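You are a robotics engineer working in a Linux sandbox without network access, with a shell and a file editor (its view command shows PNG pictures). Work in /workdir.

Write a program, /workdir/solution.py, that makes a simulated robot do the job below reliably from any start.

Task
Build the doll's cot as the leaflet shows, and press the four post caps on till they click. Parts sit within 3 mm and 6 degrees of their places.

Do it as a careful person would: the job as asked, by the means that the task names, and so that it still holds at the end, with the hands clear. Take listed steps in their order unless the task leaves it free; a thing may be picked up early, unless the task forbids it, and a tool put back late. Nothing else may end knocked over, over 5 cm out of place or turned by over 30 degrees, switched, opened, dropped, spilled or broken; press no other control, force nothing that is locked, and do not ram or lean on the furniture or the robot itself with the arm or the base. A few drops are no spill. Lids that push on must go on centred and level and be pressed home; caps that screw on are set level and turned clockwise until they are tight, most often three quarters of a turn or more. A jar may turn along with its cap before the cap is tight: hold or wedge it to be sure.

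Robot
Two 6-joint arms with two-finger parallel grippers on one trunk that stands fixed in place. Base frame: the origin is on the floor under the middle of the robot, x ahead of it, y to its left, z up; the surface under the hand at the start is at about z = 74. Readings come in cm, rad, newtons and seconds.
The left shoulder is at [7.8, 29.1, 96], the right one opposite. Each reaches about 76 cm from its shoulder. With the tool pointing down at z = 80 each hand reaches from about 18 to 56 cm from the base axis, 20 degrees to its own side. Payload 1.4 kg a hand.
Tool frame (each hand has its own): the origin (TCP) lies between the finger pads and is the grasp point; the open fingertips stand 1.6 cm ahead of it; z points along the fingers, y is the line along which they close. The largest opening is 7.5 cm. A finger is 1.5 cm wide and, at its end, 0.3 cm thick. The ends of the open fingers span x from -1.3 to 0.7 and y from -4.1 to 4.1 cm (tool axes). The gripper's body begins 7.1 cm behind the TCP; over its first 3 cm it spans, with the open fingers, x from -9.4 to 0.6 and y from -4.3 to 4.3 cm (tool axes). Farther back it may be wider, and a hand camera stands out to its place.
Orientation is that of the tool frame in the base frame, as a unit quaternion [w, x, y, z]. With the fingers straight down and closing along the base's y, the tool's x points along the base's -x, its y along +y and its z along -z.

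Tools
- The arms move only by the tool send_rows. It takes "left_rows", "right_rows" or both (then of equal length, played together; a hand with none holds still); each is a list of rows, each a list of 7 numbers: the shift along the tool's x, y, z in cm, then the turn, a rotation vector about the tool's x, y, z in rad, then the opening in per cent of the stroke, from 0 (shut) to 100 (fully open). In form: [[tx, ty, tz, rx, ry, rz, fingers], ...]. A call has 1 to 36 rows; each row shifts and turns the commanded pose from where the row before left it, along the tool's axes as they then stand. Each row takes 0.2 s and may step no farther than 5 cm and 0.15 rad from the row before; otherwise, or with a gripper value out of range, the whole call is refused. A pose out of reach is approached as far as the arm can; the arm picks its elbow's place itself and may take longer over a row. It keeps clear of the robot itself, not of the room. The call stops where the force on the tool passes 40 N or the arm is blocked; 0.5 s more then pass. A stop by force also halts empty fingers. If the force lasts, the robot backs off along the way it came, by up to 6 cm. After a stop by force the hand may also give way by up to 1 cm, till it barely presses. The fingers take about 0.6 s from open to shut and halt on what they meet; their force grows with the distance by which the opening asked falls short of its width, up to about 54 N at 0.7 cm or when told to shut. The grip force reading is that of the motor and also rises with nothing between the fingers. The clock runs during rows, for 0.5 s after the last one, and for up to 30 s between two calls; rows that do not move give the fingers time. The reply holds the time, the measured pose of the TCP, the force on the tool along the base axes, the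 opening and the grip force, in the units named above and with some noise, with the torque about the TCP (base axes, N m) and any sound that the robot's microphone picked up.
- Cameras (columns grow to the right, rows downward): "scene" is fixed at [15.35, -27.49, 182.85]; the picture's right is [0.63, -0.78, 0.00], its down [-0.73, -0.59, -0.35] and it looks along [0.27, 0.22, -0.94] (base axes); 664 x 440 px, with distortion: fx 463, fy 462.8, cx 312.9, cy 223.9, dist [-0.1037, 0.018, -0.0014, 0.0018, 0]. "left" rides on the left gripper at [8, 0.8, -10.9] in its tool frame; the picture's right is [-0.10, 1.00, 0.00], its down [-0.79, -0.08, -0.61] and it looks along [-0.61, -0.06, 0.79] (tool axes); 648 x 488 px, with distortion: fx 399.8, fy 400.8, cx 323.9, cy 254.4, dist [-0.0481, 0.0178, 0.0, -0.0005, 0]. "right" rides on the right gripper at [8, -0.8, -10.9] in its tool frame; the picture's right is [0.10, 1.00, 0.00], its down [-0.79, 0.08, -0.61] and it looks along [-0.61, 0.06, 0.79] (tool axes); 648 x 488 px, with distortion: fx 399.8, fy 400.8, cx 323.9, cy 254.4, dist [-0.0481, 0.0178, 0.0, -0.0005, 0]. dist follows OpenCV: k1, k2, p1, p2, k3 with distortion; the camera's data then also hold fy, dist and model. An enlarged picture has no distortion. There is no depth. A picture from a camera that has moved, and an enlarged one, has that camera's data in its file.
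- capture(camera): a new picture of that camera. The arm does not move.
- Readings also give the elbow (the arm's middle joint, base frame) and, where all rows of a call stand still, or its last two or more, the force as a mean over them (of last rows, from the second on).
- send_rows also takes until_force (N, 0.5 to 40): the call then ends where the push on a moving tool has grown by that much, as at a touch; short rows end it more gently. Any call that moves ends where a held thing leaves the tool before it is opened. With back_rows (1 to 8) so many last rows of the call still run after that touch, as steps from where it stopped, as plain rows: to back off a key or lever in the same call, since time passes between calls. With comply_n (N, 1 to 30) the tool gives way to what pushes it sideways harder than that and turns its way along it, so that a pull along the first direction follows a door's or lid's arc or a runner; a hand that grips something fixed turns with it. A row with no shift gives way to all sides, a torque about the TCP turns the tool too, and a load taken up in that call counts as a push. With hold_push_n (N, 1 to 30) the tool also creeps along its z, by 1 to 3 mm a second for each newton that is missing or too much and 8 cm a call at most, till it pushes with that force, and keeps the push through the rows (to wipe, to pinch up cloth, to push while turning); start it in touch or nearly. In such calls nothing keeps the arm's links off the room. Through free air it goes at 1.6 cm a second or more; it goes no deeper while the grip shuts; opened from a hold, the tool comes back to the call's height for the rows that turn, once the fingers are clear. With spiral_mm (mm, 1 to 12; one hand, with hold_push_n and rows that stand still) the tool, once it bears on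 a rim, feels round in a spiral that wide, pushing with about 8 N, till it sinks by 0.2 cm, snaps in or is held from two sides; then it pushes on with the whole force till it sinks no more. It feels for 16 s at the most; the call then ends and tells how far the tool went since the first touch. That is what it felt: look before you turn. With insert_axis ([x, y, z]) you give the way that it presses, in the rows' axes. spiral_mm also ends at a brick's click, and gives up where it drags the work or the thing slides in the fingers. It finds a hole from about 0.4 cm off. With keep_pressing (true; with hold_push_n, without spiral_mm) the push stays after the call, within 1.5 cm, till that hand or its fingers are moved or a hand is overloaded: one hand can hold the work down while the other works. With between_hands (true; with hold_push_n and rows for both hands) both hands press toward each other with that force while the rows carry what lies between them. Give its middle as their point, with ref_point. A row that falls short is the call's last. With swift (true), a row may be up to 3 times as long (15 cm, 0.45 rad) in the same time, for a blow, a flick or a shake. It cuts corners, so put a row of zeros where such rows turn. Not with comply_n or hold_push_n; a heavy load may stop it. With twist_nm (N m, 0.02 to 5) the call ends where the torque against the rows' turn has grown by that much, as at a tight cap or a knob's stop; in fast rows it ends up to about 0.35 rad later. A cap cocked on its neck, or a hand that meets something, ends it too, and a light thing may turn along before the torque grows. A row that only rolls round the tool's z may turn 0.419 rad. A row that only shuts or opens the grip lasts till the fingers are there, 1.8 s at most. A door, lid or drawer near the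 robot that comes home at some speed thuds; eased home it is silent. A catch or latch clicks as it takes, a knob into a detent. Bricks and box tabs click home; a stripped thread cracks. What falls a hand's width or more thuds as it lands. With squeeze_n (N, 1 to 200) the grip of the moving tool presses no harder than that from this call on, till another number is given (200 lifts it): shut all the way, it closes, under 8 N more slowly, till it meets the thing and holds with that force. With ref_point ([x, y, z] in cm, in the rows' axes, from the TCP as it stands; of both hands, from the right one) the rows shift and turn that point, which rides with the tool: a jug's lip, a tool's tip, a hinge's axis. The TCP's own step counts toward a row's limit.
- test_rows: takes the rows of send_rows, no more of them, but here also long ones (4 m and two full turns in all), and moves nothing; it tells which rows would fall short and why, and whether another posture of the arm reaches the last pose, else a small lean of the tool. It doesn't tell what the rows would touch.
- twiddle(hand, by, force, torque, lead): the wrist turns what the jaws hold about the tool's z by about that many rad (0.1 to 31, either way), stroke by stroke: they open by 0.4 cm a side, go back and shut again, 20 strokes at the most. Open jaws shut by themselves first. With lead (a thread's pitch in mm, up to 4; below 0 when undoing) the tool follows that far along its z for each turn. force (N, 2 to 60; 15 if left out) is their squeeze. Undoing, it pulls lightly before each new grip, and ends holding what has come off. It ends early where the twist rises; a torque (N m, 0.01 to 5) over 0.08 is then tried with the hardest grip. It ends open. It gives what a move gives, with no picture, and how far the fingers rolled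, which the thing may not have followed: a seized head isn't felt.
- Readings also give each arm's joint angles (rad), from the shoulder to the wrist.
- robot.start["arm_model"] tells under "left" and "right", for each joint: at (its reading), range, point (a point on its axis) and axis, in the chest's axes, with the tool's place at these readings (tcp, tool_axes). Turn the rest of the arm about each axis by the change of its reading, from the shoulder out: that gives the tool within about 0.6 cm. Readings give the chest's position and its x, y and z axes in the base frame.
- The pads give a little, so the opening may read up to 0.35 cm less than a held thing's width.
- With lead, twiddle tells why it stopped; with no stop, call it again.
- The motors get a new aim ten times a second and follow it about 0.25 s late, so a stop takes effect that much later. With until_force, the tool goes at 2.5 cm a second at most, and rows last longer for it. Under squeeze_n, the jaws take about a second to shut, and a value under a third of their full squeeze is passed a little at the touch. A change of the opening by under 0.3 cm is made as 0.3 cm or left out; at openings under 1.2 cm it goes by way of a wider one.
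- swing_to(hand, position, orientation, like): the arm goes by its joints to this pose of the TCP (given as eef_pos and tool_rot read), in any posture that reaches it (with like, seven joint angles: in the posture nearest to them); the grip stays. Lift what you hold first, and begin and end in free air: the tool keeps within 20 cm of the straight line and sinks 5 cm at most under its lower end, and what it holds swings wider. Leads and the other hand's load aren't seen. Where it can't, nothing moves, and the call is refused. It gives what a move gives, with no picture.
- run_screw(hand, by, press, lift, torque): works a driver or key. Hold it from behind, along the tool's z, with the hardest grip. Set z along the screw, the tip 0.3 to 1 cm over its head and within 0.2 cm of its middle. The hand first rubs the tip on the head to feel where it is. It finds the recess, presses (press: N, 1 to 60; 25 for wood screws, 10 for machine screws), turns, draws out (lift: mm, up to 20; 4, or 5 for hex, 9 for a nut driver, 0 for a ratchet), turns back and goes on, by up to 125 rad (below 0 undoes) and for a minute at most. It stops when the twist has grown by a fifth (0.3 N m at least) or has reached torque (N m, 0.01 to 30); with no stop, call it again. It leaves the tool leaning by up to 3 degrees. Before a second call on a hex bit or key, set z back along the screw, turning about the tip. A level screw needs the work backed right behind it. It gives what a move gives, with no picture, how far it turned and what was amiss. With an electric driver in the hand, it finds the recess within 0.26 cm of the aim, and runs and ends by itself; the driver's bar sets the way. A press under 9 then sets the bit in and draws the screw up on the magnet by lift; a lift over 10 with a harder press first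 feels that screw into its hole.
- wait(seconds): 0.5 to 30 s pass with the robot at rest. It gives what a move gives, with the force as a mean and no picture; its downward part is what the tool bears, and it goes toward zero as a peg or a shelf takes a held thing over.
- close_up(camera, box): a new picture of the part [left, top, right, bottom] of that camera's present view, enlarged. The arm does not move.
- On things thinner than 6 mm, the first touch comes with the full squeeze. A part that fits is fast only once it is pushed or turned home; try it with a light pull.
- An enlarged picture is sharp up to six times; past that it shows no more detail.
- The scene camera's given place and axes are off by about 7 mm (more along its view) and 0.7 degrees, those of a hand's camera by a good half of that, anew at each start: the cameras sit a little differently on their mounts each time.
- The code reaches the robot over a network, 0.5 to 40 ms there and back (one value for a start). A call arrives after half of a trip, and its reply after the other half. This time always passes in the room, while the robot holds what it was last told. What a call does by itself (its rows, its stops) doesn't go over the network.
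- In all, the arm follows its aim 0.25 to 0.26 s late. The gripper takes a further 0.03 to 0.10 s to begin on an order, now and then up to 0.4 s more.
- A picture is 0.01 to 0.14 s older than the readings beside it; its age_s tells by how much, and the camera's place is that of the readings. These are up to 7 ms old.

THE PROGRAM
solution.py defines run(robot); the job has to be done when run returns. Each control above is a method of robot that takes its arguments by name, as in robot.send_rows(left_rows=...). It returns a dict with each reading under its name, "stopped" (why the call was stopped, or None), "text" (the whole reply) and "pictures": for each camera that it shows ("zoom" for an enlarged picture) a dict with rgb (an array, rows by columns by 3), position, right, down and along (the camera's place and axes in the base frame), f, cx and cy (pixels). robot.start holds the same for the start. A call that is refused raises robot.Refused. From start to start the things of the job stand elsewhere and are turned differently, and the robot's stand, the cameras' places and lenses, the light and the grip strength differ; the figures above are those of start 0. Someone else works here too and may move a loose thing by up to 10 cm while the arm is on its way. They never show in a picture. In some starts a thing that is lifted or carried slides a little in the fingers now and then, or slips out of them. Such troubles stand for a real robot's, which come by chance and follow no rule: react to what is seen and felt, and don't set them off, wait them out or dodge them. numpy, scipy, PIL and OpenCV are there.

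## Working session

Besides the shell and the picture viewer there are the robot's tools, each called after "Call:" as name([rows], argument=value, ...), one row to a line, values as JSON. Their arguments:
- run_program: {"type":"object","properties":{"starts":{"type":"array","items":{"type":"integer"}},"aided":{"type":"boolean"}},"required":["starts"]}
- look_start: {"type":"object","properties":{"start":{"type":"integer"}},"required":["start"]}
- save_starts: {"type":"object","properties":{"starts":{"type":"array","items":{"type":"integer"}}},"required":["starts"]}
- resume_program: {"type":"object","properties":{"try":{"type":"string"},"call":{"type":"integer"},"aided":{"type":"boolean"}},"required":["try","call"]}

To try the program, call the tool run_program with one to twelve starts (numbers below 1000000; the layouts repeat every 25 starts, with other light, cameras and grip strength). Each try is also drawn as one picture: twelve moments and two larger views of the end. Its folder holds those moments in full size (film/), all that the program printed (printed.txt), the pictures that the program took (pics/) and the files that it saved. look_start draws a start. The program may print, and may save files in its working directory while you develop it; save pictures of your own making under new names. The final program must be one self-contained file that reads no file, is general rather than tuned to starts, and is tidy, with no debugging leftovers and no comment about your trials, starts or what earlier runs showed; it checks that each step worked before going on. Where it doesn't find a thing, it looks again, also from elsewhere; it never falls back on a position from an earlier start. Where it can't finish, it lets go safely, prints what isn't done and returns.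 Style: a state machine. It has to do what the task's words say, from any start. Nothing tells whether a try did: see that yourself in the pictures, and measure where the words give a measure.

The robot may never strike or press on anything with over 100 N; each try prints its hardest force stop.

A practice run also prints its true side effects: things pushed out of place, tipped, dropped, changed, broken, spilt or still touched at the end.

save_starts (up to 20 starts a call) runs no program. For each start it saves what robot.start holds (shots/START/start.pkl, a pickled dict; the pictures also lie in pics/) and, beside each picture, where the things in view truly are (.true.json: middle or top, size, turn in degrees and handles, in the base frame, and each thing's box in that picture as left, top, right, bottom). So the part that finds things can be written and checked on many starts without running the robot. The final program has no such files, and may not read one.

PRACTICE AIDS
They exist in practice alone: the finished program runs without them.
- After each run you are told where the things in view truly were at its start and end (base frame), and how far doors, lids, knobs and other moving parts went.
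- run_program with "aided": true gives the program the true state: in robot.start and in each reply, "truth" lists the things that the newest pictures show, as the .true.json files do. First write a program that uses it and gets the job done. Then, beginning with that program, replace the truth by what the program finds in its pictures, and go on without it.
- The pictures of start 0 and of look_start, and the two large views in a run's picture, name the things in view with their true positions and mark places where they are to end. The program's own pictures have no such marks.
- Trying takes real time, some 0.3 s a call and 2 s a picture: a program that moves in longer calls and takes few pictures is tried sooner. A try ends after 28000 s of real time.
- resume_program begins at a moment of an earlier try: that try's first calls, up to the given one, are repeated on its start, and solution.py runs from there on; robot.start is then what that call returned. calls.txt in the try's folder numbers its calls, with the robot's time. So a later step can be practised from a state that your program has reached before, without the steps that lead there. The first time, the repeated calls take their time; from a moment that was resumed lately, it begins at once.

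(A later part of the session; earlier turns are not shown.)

```bash
cd /workdir && cat src/l_moves.py src/f_arm.py
```

```text
# ---------------------------------------------------------------- getting about

OVERHEAD = 18.0  # the hands travel this high over the table, clear of the cot wherever it stands
DISTANCES = (21, 26, 32, 39, 48, 60)  # of a camera from what it looks at
SIGHTLINES = [[(0, -0.2, 1)], [(0, -0.45, 1), (-0.45, -0.3, 1), (0.45, -0.3, 1)]]  # in its axes, the better ones first


class NoWay(Trouble):
    """There is no free way to a pose."""


class Mover:
    """Takes the hands through the room, clear of the things and of each other."""

    def __init__(self, arms, sight):
        self.arms, self.sight = arms, sight

    def other(self, arm):
        return next(other for other in self.arms.values() if other is not arm)

    def load(self, arm):
        return [thing for thing in self.sight.kit if arm in (thing.parent, thing.root.parent)]

    def balls(self, arm):
        """The hand and what it holds."""
        return np.vstack([hand_balls(arm.hand, arm.opening)] + [skin_balls(thing.kind, inv(arm.pose) @ thing.pose) for thing in self.load(arm)])

    def obstacles(self, arm):
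        return self.sight.known(but=self.load(arm)) + self.other(arm).limbs() + BODY

    def go(self, arm, *goals):
        """Takes a hand to the first of some poses to which there is a way, and tells which."""
        for k, goal in enumerate(goals):
            way = route(arm, goal, self.balls(arm), self.obstacles(arm))
            if way is not None:
                arm.swing(way)
                return k
        raise NoWay(f"the {arm.hand} arm finds no free way")

    def visit(self, arm, poses, costs):
        """Takes a hand to about the cheapest of some poses, and tells which."""
        best = np.argsort(costs)[:6]
        self.rise(arm)
        return best[self.go(arm, *poses[best])]

    def rise(self, arm):
        """Takes a hand up from among the things."""
        poses, balls = np.array([arm.pose, *escapes(arm.hand, arm.pose)]), self.balls(arm)
        scores = np.minimum(height_over_table(poses, balls), OVERHEAD) - 0.15 * np.linalg.norm((poses - arm.pose) * [25, 25, 25, 1], axis=(1, 2))
        usable = (room(arm.solve(poses)) > 1.5) & (gaps(poses, balls, self.obstacles(arm)) > 1.5)
        if usable.any() and scores[usable].max() > scores[0] + 1:
            with contextlib.suppress(NoWay):
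                self.go(arm, poses[usable][scores[usable].argmax()])

    def travel(self, arm, goal):
        self.rise(arm)
        self.go(arm, goal)

    def rest(self, arm):
        if differs(arm.pose, rest_pose(arm.hand), 4.0, 0.3):
            self.travel(arm, rest_pose(arm.hand))

    def free_viewpoints(self, arm, target, height=OVERHEAD):
        """Poses from which a hand can look at a point; if it can, with its lowest part at least so high over the table."""
        balls, found = self.balls(arm), np.zeros((0, 4, 4))
        for sightlines in SIGHTLINES:
            poses = viewpoints(arm, target, DISTANCES, sightlines)
            if self.sight.leaflet.place is None:
                poses = poses[(poses[:, 2, 3] > 102) | (poses[:, 0, 3] < 42)]
            poses = poses[gaps(poses, balls, self.obstacles(arm)) > 2.6]
            joints = chain(arm.hand, arm.solve(poses))[0]
            forearms = [moved(np.tile(np.eye(4), (len(poses), 1, 1)), at) for at in (joints[:, 2:4].mean(1), joints[:, 3])]
            apart = clearance(forearms, np.array([(0, 0, 0, 5.0)]), self.other(arm).limbs()).reshape(2, -1).min(0)
            found = np.vstack([found, poses[apart > 1]])
            if len(found) > 5:
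                heights = height_over_table(found, balls)
                return found[heights >= min(height, np.sort(heights)[-6])]
        raise Trouble(f"the {arm.hand} hand finds no place to look from")

    def openness(self, arm, poses, target, things):
        """How far the camera's line of sight to a point keeps from some things, and that line."""
        lines = (poses @ MOUNT[arm.hand])[:, :3, 3] - target
        along = np.array([shift(*target + share * line) for line in lines for share in np.linspace(0.1, 0.95, 14) ** 1.3])
        return clearance(along, np.zeros((1, 4)), things, 3.0).reshape(len(poses), -1).min(1), lines

    def lookouts(self, arm, target, near, things=()):
        """Views of a point past some things from up to three different poses, the handiest for a later pose first."""
        poses = self.free_viewpoints(arm, target)
        postures, (clear, lines) = arm.solve(poses), self.openness(arm, poses, target, things)
        costs = np.linalg.norm(postures - arm.solve(near), axis=1) + 0.02 * np.linalg.norm(lines, axis=1) - 0.3 * clear
        costs += 6 * np.maximum(1.6 - self.openness(arm, poses, target, BODY)[0], 0)
        for _ in range(3):
            best = self.visit(arm, poses, costs)
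            yield self.sight.look(arm)
            costs += 3 * np.maximum(1 - np.linalg.norm(postures - postures[best], axis=1) / 0.8, 0)

    def watch(self, arm, part):
        """Takes a free hand to where its camera sees a part in the other hand; a board from its face."""
        arm.set_opening(FULL_OPENING)
        poses = self.free_viewpoints(arm, part.pose[:3, 3], 3.0)
        around = self.sight.known(but=[part] + self.sight.group(self.sight.frame))
        clear, lines = self.openness(arm, poses, part.pose[:3, 3], part.parent.limbs() + around)
        scores = (part.kind in BOARDS) * abs(unit(lines) @ part.pose[:3, 0]) - 0.012 * np.linalg.norm(lines, axis=1) + 0.2 * clear
        self.visit(arm, poses, -scores)


# ---------------------------------------------------------------- moving an arm

STIFFNESS = np.array([6500.0, 7100.0, 7400.0, 1500.0, 1500.0, 1200.0])  # N cm for each rad that a joint trails
FRICTION = np.radians([0.25, 0.6, 0.5, 0.35, 0.4, 0.4])  # how far a moving joint trails, as a first guess
RELUCTANCE = np.array([12.0, 3.0, 3.0, 0.5, 0.5, 0.3])  # small corrections are left to the wrist, which has less play
NO_FORCE = np.zeros(3), np.zeros(3)


class Trouble(Exception):
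    """A step did not work as it should."""


class Link:
    """The robot, its newest readings and the sounds that it has picked up."""

    def __init__(self, robot):
        self.robot, self.readings, self.heard = robot, robot.start, ""

    def call(self, control, **arguments):
        try:
            self.readings = getattr(self.robot, control)(**arguments)
        except self.robot.Refused as refusal:
            raise Trouble(f"{control} was refused: {refusal}") from None
        self.heard += str(self.readings.get("heard") or "")
        return self.readings


def eased(length):
    """Shares of a way, one for each row, that start and end gently and never step by more than 1 / length."""
    rows = max(math.ceil(length * math.pi / 2), math.ceil(3 * math.sqrt(length)), 1)
    return (1 - np.cos(np.arange(1, rows + 1) * math.pi / rows)) / 2


class Arm:
    """One soft arm. `q` and `aim` are joint angles as read and as commanded; poses are true ones.

    `effort` is a force, and the point of the tool where it acts, that the arm keeps up while it moves.
    """

    def __init__(self, link, calibration, hand):
        self.link, self.calibration, self.hand = link, calibration, hand
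        self.aim, self.friction, self.grip, self.effort = self.q, FRICTION.copy(), 100.0, NO_FORCE
        self.failures = []  # postures in which a step went wrong
        self.ways = np.zeros(6)  # how each joint last moved, as long as it is still pulled that way

    def reading(self, name):
        return self.link.readings[f"{self.hand}_{name}"]

    @property
    def q(self):
        w, x, y, z = self.reading("tool_rot")
        return inverse(self.hand, pose(Rotation.from_quat([x, y, z, w]).as_matrix(), self.reading("eef_pos")))

    @property
    def pose(self):
        return self.pose_at(self.q)

    @property
    def opening(self):
        return self.reading("opening")

    def limbs(self):
        """The hand and the forearm, as things to keep clear of."""
        elbow, wrist = chain(self.hand, self.q)[0][2:4]
        along = unit(wrist - elbow)
        side = unit(np.cross((0, 0, 1), along))
        return [Thing(HAND, self.pose), Thing(FOREARM_TUBE, pose(np.c_[side, np.cross(along, side), along], elbow))]

    def pose_at(self, q):
        return self.calibration.tool(self.hand, q)

    def solve(self, T):
        return self.calibration.solve(self.hand, T)

    def strain(self, q, force, point):
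        """How far the aim has to lie beyond the joints for a point of the tool to exert a force."""
        return jacobian(self.hand, q, apply(forward(self.hand, q), point))[:3].T @ force / STIFFNESS

    @property
    def lead(self):
        return self.aim - self.q - self.strain(self.q, *self.effort)

    def send(self, aims, still=0):
        """Commands these joint angles in turn, then stands still for some rows."""
        rows, last = [], forward(self.hand, self.aim)
        for T in forward(self.hand, np.clip(np.reshape(aims, (-1, 6)), JOINT_LOW, JOINT_HIGH)):
            step = to_vec(inv(last) @ T)
            count = max(1, math.ceil(max(norm(step[:3]) / 4.5, norm(step[3:]) / 0.14)))
            stops = [between(last, T, i / count) for i in range(count + 1)]
            rows += [[*map(float, to_vec(inv(a) @ b)), self.grip] for a, b in zip(stops, stops[1:])]
            last = T
        rows += [[0.0] * 6 + [self.grip]] * still
        was = self.q
        for first in range(0, len(rows), 36):
            reply = self.link.call("send_rows", **{f"{self.hand}_rows": rows[first:first + 36]})
            if reply["stopped"] or "out of reach" in reply["text"]:
                self.find_aim()
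                raise Trouble(f"the {self.hand} arm {reply['stopped'] or 'fell short'}")
        aim, went = inverse(self.hand, last), self.q - was
        self.ways = np.where(abs(aim - self.aim) < 1e-4, self.ways, np.sign(went) * (abs(went) > 6e-4) * (went * (aim - self.q) > 0))
        self.aim = aim

    def find_aim(self):
        """After a stop the commanded pose is unknown: commands the pose where the tool is."""
        self.aim, self.ways = self.q, np.zeros(6)
        self.link.call("swing_to", hand=self.hand, position=self.reading("eef_pos"), orientation=self.reading("tool_rot"),
                       like=self.reading("joint angles"))

    def follow(self, path, still=0, free=True):
        """Runs through these joint angles; each joint is led by as much as its friction makes it trail."""
        aims, lead, last, run = [], np.clip(self.lead, -self.friction, self.friction), self.q, np.zeros(6)
        for q in path:
            run = np.where((q - last) * run >= 0, run, 0) + q - last
            lead = np.where(abs(run) > 0.001, np.sign(run) * self.friction, lead)
            aims.append(q + lead + self.strain(q, *self.effort))
            last = q
        self.send(aims, still)
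        if free and self.effort is NO_FORCE:
            trailed = np.clip(self.lead * np.sign(run), 0, 0.02)
            self.friction += 0.35 * (trailed - self.friction) * (abs(run) > 0.008)

    def swing(self, postures, speed=3.0):
        """Goes by the joints through these postures, at most `speed` cm a row."""
        path, last = [], self.q
        for q in postures:
            step = to_vec(inv(forward(self.hand, last)) @ forward(self.hand, q))
            length = max(norm(step[:3]), 28 * norm(step[3:]), 28 * abs(q - last).max()) / speed
            path += [last + share * (q - last) for share in eased(length)]
            last = q
        self.follow(path, still=1)

    def glide(self, goal, speed=1.5, still=1, free=True):
        """Takes the tool along a straight line."""
        start = self.pose
        step = to_vec(inv(start) @ goal)
        shares = eased(max(norm(step[:3]), 20 * norm(step[3:])) / speed)
        self.follow(self.solve(np.array([between(start, goal, share) for share in shares])), still, free)

    def miss(self, goal, point, lever):
        """How far a point of the tool is from its place at the goal, and the turn that is left times a lever."""
        now = self.pose
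        return np.r_[apply(goal, point) - apply(now, point), lever * rotvec(goal @ inv(now))]

    def creep(self, goal, point, lever):
        """One small step to a pose. A joint that turns back first has its friction to cross."""
        J = jacobian(self.hand, self.q, apply(self.pose, point)) * np.repeat([1, lever], 3)[:, None]
        step = np.linalg.solve(J.T @ J + np.diag(RELUCTANCE ** 2), J.T @ self.miss(goal, point, lever))
        way = np.sign(step) * (abs(step) * np.linalg.norm(J, axis=0) > 0.02)
        slack = np.maximum(self.friction - self.lead * way, 0) * (way != self.ways)
        self.send([self.aim + abs(way) * step + 0.8 * way * slack], still=1)

    def settle(self, goal, point=(0, 0, 0), lever=6.0, within=0.1, tries=4):
        for _ in range(tries):
            if norm(self.miss(goal, point, lever)) < within:
                break
            self.creep(goal, point, lever)

    def press(self, force, point, rows=3):
        """Adds a force, exerted at a point of the tool, to what the arm does now."""
        extra = self.strain(self.q, force, point)
        self.send([self.aim + extra * (i + 1) / rows for i in range(rows)], still=2)

    def relax(self):
        """Takes the push off what the tool touches, so that it stays put when it comes free."""
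        self.effort = NO_FORCE
        self.send([(self.aim + self.q) / 2, self.q], still=1)

    def set_opening(self, opening):
        self.grip = float(np.clip(100 * opening / FULL_OPENING, 0, 100))
        self.send([], still=2)
```

```bash
cd /workdir && cat src/h_route.py src/i_plan.py
```

```text
# ---------------------------------------------------------------- ways through the room

LEAST_ROOM = 0.35  # how near a planned pose may come to the arm's limits


def azimuth(hand, point):
    return math.atan2(point[1] - shoulder(hand)[1], point[0] - shoulder(hand)[0])


def fan_pose(hand, heading, radius=24.0, height=100.0, pitch=0.0):
    """A pose high over the near part of the table, facing away from the shoulder."""
    return tool_pose((*shoulder(hand)[:2] + radius * np.array([math.cos(heading), math.sin(heading)]), height), heading, pitch)


def rest_pose(hand):
    return fan_pose(hand, -0.45 * SIDE[hand])


def gaps(poses, balls, things, enough=4.0):
    return np.minimum(clearance(poses, balls, things, enough), height_over_table(poses, balls))


def viewpoints(arm, target, distances, sightlines):
    """Poses in reach from which the hand's camera looks down at a point, along one of some lines past its fingers."""
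    poses = []
    for swerve, pitch in itertools.product(np.linspace(-1.5, 1.5, 11), np.arange(-0.6, 0.9, 0.2)):
        T = tool_pose((0, 0, 0), azimuth(arm.hand, target) + swerve, pitch)
        poses += [moved(T, target - apply(T @ MOUNT[arm.hand], distance * unit(line))) for distance in distances for line in sightlines]
    poses = np.array(poses)
    return poses[room(arm.solve(poses)) > 1.5]


def in_view(hand, T, point):
    """Whether the camera has a point in its picture, on the near side of the fingers, with the tool at this pose."""
    x, y, z = apply(inv(T @ MOUNT[hand]), point)
    return abs(x) < 0.6 * z and -0.5 * z < y < 0.1 * z


def escapes(hand, T):
    """Poses above and behind a pose, where a way may begin or end."""
    inward, back = -unit((T[:3, 3] - shoulder(hand)) * [1, 1, 0]), unit(T[:3, 0] * [1, 1, 0] - T[:3, 2] * [1, 1, 0])
    poses = []
    for height, way in itertools.product((0, 2.5, 5, 9, 14, 19), (0 * back, 4 * inward, 10 * inward, 18 * inward, 5 * back, 12 * back)):
        away = moved(T, way + [0, 0, height])
        poses += [away, nudged(away, np.r_[0, 0, 0, 0.35 * np.cross((0, 0, 1), inward)])]
    return poses[2:]


def route(arm, goal, balls, things):
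    """Postures on the way to a pose, the goal's too, such that moves by the joints keep the balls clear of the things; or None."""
    hand = arm.hand
    fan = [fan_pose(hand, SIDE[hand] * heading, *rest) for heading in (-0.5, -0.1, 0.3, 0.7, 1.0)
           for rest in ((22, 101, 0.0), (30, 107, 0.45))]
    poses = np.array([arm.pose, goal, *escapes(hand, arm.pose), *escapes(hand, goal), *fan])
    q, free = arm.solve(poses), gaps(poses, balls, things)
    marks = (np.array([(0, 0, 0, 1), (-9, 0, -9, 1), (9, 0, -11, 1), (0, 12, 0, 1)]) @ poses.transpose(0, 2, 1))[..., :3]
    apart = np.linalg.norm(marks[:, None] - marks, axis=-1).max(-1)

    @functools.cache
    def passable(a, b, margin):
        """The margin is waived near the ends, as far as they are close to something themselves."""
        stops = arm.pose_at(np.linspace(q[a], q[b], 2 + int(apart[a, b] / min(margin, 1.5))))
        funnels = [free[end] - 0.2 + 0.15 * np.linalg.norm(stops[:, :3, 3] - poses[end, :3, 3], axis=1) for end in (0, 1)]
        return (gaps(stops, balls, things, margin) >= np.minimum(np.minimum(*funnels), margin)).all()

    for margin in (2.5, 1.3, 0.6):
        usable = (room(q) > LEAST_ROOM) & (free >= np.minimum(margin, free[:2].min() - 0.1))
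        usable[:2] = True
        cost = (apart + 4.0) * np.outer(usable, usable)
        for _ in range(250):
            before, path = csgraph.dijkstra(cost, indices=0, return_predecessors=True)[1], [1]
            if before[1] < 0:
                break
            while path[0]:
                path.insert(0, before[path[0]])
            blocked = next((leg for leg in zip(path, path[1:]) if not passable(*leg, margin)), None)
            if blocked is None:
                return q[path[1:]]
            cost[blocked] = 0
            cost[:, blocked] += 2.0 * (cost[:, blocked] > 0)
    return None


# ---------------------------------------------------------------- grasps and places

LEAST_GAP = 0.12  # between a hand and what it passes on its way straight up or down
HALF_TURNS, ALL_ROUND = (0.0, math.pi), np.arange(16) * math.pi / 8
ACROSS = math.pi / 2


class Slot:
    """A part's place in the frame. On its way down the part enters a guide at each of the heights `entries`."""

    def __init__(self, kinds, x, y, z, *entries):
        self.kinds, self.place, self.entries = kinds, shift(x, y, z), entries
        self.heights = np.linspace(0, entries[0] + 1.5, 2 + int(entries[0] / 2))


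BOARDS = (HEADBOARD, FOOTBOARD)
STEPS = [[Slot((SLAT,), x, 0, 3.8, 1.2, 0.75) for x in (-6.8, 0, 6.8)],
         [Slot(BOARDS, s * POST_X, 0, RAIL_TOP, PIN_TOP - RAIL_TOP, POST_TOP - RAIL_TOP) for s in BOTH],
         [Slot((SPINDLE,), x, s * POST_Y, RAIL_TOP - TENON, TENON) for s in BOTH for x in HOLES_X],
         [Slot((RAIL,), 0, s * POST_Y, POST_TOP, PIN_TOP - POST_TOP) for s in BOTH],
         [Slot((CAP,), sx * POST_X, sy * POST_Y, 14.9, PIN_TOP - 14.9) for sx in BOTH for sy in BOTH]]
SLOTS = [slot for step in STEPS for slot in step]


def built(site, step, but=None, slack=0.0):
    """The cot at a site as it is when a step is done."""
    slots = SLOTS[:SLOTS.index(step[-1]) + 1]
    return [Thing(FRAME, site, slack=slack)] + [Thing(slot.kinds[0], site @ slot.place, slack=slack) for slot in slots if slot is not but]


class Grasps:
    """The ways to hold a kind of thing: poses[shape, turn] is the tool's pose in the thing's axes.

    A shape is (place, heading, pitch, width, cost); the turns are those that leave the thing as it was.
    """

    def __init__(self, shapes, turns, lift, spare):
        self.poses = np.array([[turn(z=t) @ tool_pose(*shape[:3]) for t in turns] for shape in shapes])
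        self.pitches, self.widths, self.costs = np.array([shape[2:] for shape in shapes]).T
        self.heights, self.spare = np.linspace(0, lift, 3), spare


def tip_drop(pitch):
    """How far the fingertips reach below the TCP."""
    return max(z * math.cos(pitch) + max(front * math.sin(pitch), back * math.sin(pitch)) for z, front, back, _, _ in FINGER_SECTIONS[:2])


def board_grasps(kind):
    profile = kind.body.corners[kind.body.corners[:, 2] > 1]
    tops = {y: profile[abs(profile[:, 1] - y).argmin(), 2] for y in (0, -1.9, -3.8, -4.8, 1.9)}
    return Grasps([((0, y, top - 0.75), ACROSS, p, 0.6, 0.08 * abs(y) + max(y, 0) + 0.5 * abs(p - 0.3) + 5 * max(p - 0.9, 0))
                   for y, top in tops.items() for p in np.arange(0, 1.26, 0.05)], HALF_TURNS, 4.0, 0.9)


def lifted(poses, height):
    """Poses straight above; but a tool that leans backwards, as to reach under the robot's edge, withdraws along its fingers."""
    return moved(poses, height * np.where(poses[..., 2, :1] > 0.25, poses[..., :3, 2] / np.minimum(poses[..., 2, 2:3], -0.5), (0, 0, 1)))


PITCHES = np.arange(0, 0.8, 0.15)
GRASPS = {
    SLAT: Grasps([((0, -y, 0.15 + tip_drop(p)), ACROSS, p, 3.6, cost + p) for y, cost in ((0, 0), (1.5, 0.15), (3, 0.3), (4.4, 1.5))
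                  for p in (*PITCHES, 0.5, 0.55, 0.84)], HALF_TURNS, 4.0, 0.8),
    RAIL: Grasps([((-x, 0, 0.2 + tip_drop(p)), 0, p, 2.2, 0.15 * x + p + 6 * (x > 5)) for x in (0, 2.3, 4.6, 9.4, 11.5) for p in PITCHES],
                 HALF_TURNS, 4.0, 0.8),
    HEADBOARD: board_grasps(HEADBOARD),
    FOOTBOARD: board_grasps(FOOTBOARD),
    SPINDLE: Grasps([((0, 0, 9.0 - 1.5 * p), 0, p, 1.24, 1.5 * p) for p in np.arange(0, 0.95, 0.15)], ALL_ROUND, 3.5, 0.8),
    CAP: Grasps([((-0.8 * math.sin(p), 0, 0.3 + tip_drop(p)), 0, p, 2.3, 1.5 * abs(p) + (p < 0)) for p in (-0.75, -0.6, -0.3, *PITCHES, 0.68)],
                np.arange(24) * math.pi / 12, 4.0, 0.9),
    FRAME: Grasps([((x, s * 5.9, 2.65 + tip_drop(p)), 0, p, 3.2, 0.3 * x) for s in BOTH
                   for x, p in ((0.4, 0.0), (1.4, 0.1), (3.6, 0.3), (5.2, 0.45), (6.2, 0.55), (6.8, 0.65))], HALF_TURNS, 6.0, 0.9)}
RELEASE = 0.45  # how far each finger backs off to let go
PASSING_COST, RELAY_COST, AWKWARD, HOPELESS = 8.0, 8.0, 11.0, 100.0
FINGERTIPS = np.array([(x, y, 1.6) for x in FINGER_SECTIONS[0, 1:3] for y in (-0.22, 0.22)])


class Dip:
    """How a part goes in between two guides: cocked, with one corner first and that one set `inset` clear of its guide's end.

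    Then that corner is drawn home and the other one swayed down: `sway` has the first corner's depth and shift,
    and the part's roll and yaw about it. The corner nearer to the arm leads, or for a grasp in the middle the `far` one.
    """

    def __init__(self, half, inset, sway, far=False):
        self.half, self.inset, self.roll, self.far = half, inset, sway[0][2], far
        self.sway = np.vstack([np.linspace(a, b, 4, endpoint=False) for a, b in zip(sway, sway[1:])])

    def corners(self, grasp):
        """The two corners, the leading one first."""
        return np.array([(0, s * self.half, 0) for s in BOTH]) * (1 if (grasp[1, 0] < 0) != (self.far and abs(grasp[1, 3]) < 0.8) else -1)

    def cocked(self, grasp, x, y, roll, yaw=0.0):
        first = self.corners(grasp)[0]
        inward = -np.sign(first[1])
        return shift(*first + (x, inward * y, 0)) @ turn(x=inward * roll) @ turn(z=yaw) @ shift(*-first)


DIPS = dict.fromkeys(BOARDS, Dip(5.75, 0.1, [(-0.5, -0.3, 0.05, 0), (-0.6, -0.3, 0.045, 0.03), (-0.65, -0.3, 0.04, 0),
                                             (-0.7, -0.3, 0.035, -0.03), (-0.8, -0.2, 0.03, 0), (-0.9, -0.1, 0.015, 0)]))
DIPS[SLAT] = Dip(5.2, 0.3, [(-0.55, 0.0, 0.12, 0), (-0.65, -0.35, 0.11, 0), (-0.7, -0.35, 0.06, 0), (-0.75, -0.25, 0.045, 0.03),
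                            (-0.75, -0.2, 0.03, -0.03), (-0.8, -0.1, 0.0, 0)], far=True)
COCKED = {kind: np.array([[way.cocked(grasp, 0, 0, way.roll) for grasp in turns] for turns in GRASPS[kind].poses]) for kind, way in DIPS.items()}


class Hooks:
    """Poses of the shut hand with its fingertips just behind an edge of a flat part; the `spots` there and the edges' `normals`."""

    def __init__(self, kind, count):
        (x, y), poses, spots, normals = kind.half, [], [], []
        shares = np.linspace(-1, 1, count) * (1 - 1.9 / max(x, y))
        edges = [(0, x, y * share) for share in (shares if y > x else [0])] + [(ACROSS, y, x * share) for share in (shares if x > y else [0])]
        for (facing, out, along), half_turn in itertools.product(edges, HALF_TURNS):
            edge = turn(z=facing + half_turn) @ shift(out, along, kind.height)
            for swerve, lean, roll in itertools.product(np.linspace(-1.2, 1.2, 9), (0.3, 0.55, 0.75, 0.9, 1.0), np.arange(-2, 3) * math.pi / 4):
                T = tool_pose((0, 0, 0), swerve, lean) @ turn(z=roll)
                tips, run = apply(T, FINGERTIPS), 0.5 / math.tan(1.38 - lean)
                tip = np.array([0.45 + run * math.cos(swerve), run * math.sin(swerve), -0.5])
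                poses.append(edge @ moved(T, tip - [tips[:, 0].min(), tips[:, 1].mean(), tips[:, 2].min()]))
                spots.append(edge[:3, 3])
                normals.append(edge[:3, 0])
        self.poses, self.spots, self.normals = np.array(poses)[:, None], np.array(spots), np.array(normals)


HOOKS = {SLAT: Hooks(SLAT, 3), RAIL: Hooks(RAIL, 7)}


def pinch_costs(room_left, least, scale):
    """Costs that rise steeply as the room for errors runs out."""
    share = scale / np.maximum(room_left, least)
    return np.where(room_left > least, share + share ** 2, np.inf)


def reach_costs(arm, poses, heights):
    """How awkward each pose and the way straight up from it is for an arm, more so near a posture that has failed; infinite where it is out of reach."""
    q = arm.solve(np.array([lifted(poses, height) for height in (heights[0], heights[-1])]))
    failed = sum(5 * np.exp(-((q[0] - posture) ** 2).sum(-1) / 0.08) for posture in arm.failures)
    return pinch_costs(room(q).min(0), LEAST_ROOM, 1.7) + 0.1 * q[0, ..., 5] ** 2 + failed


def gap_costs(hand, poses, heights, openings, things, wanted=True):
    """How tight the room for the hand is at poses[shape, turn] and on the way up; infinite where it would touch."""
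    gap, wanted = np.zeros(poses.shape[:2]), np.broadcast_to(wanted, poses.shape[:2])
    for opening in np.unique(openings):
        some, balls = wanted & (openings == opening)[:, None], hand_balls(hand, opening)
        if some.any():
            stack = [lifted(poses[some], height) for height in heights]
            least = np.minimum(clearance(stack, balls, things, 2.0), clearance(stack, guarded(balls), BODY, 2.0))
            gap[some] = least.reshape(len(heights), -1).min(0) * (height_over_table(poses[some], balls) > 0)
    return pinch_costs(gap, LEAST_GAP, 0.55)


def grasp_costs(arm, kind, place, things, heights=None):
    """The cost of each grasp of a thing at this place: to take it, or with `heights` to put it there."""
    grasps = GRASPS[kind]
    openings = grasps.widths + 2 * (grasps.spare if heights is None else RELEASE)
    poses, heights = raised(place, max(TABLE - place[..., 2, 3].min(), 0)) @ grasps.poses, grasps.heights if heights is None else heights
    costs = reach_costs(arm, poses, heights)
    return costs + gap_costs(arm.hand, poses, heights, openings, things, np.isfinite(costs))


@functools.cache
def fitting_costs(hand, kind, slot):
    """How tight each grasp is at a slot when the rest of its step is in place."""
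    site, grasps, step = shift(50, 0, TABLE), GRASPS[kind], next(step for step in STEPS if slot in step)
    return gap_costs(hand, site @ slot.place @ grasps.poses, slot.heights, grasps.widths + 2 * RELEASE, built(site, step, slot))


@functools.cache
def passing_costs(kind):
    """The cost of passing a board from each shape of grasp to each other one: the backs of the hands have to lean apart."""
    grasps = GRASPS[kind]
    back = np.array([(np.interp(-z, -FINGER_SECTIONS[:, 0], FINGER_SECTIONS[:, 2]), 0, z, 1) for z in np.linspace(1.6, -12, 28)])
    backs = (back @ grasps.poses.swapaxes(-1, -2))[..., 1:3]
    gap = np.array([np.linalg.norm(own[:, None, None] - backs[:, 1], axis=-1).min((0, 2)) for own in backs[:, 0]])
    leans, apart = np.add.outer(grasps.pitches, grasps.pitches), -np.add.outer(grasps.poses[:, 0, 1, 3], grasps.poses[:, 0, 1, 3])
    return np.where((apart > np.maximum(3.7, 17 * (1.62 - leans))) & (gap > 1.8), PASSING_COST, np.inf)


def only(costs, shape, turn):
    """Costs that allow just one grasp."""
    costs = np.full_like(costs, np.inf)
    costs[shape, turn] = 0
    return costs


def differs(A, B, distance, angle):
    change = to_vec(inv(A) @ B)
    return norm(change[:3]) > distance or norm(change[3:]) > angle


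def flat_places(xs, ys, height, yaws):
    return np.array([flat(x, y, height, yaw) for x, y, yaw in itertools.product(xs, ys, yaws)])


class Errand:
    """The best way for an arm to take a thing and put it somewhere, from the costs of the grasps at both ends.

    `target` is where the thing ends: in the frame's axes if it goes into a slot, else in the room's.
    There the other arm takes it over if the errand has a `sequel`.
    """

    def __init__(self, arm, thing, taking, putting, target, slot=None):
        grasps = GRASPS[thing.kind]
        costs = grasps.costs + taking.min(1) + putting.min(1)
        shape = costs.argmin()
        self.arm, self.thing, self.slot, self.cost, self.sequel = arm, thing, slot, costs[shape], None
        self.grasp = grasps.poses[shape, taking[shape].argmin()]
        self.target = target @ grasps.poses[shape, putting[shape].argmin()] @ inv(self.grasp)
        self.width, self.spare, self.lift = grasps.widths[shape], grasps.spare, grasps.heights[-1]


class Drag:
    """A plan to hook a flat part with the fingertips and draw it along the table to `target`."""

    width, spare, lift, slot, sequel = 0.0, 0.0, 4.0, None, None

    def __init__(self, arm, thing, grasp, target, cost):
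        self.arm, self.thing, self.grasp, self.target, self.cost = arm, thing, grasp, target, cost


def cheapest(errands):
    return min((errand for errand in errands if errand and np.isfinite(errand.cost)), key=lambda errand: errand.cost, default=None)
```

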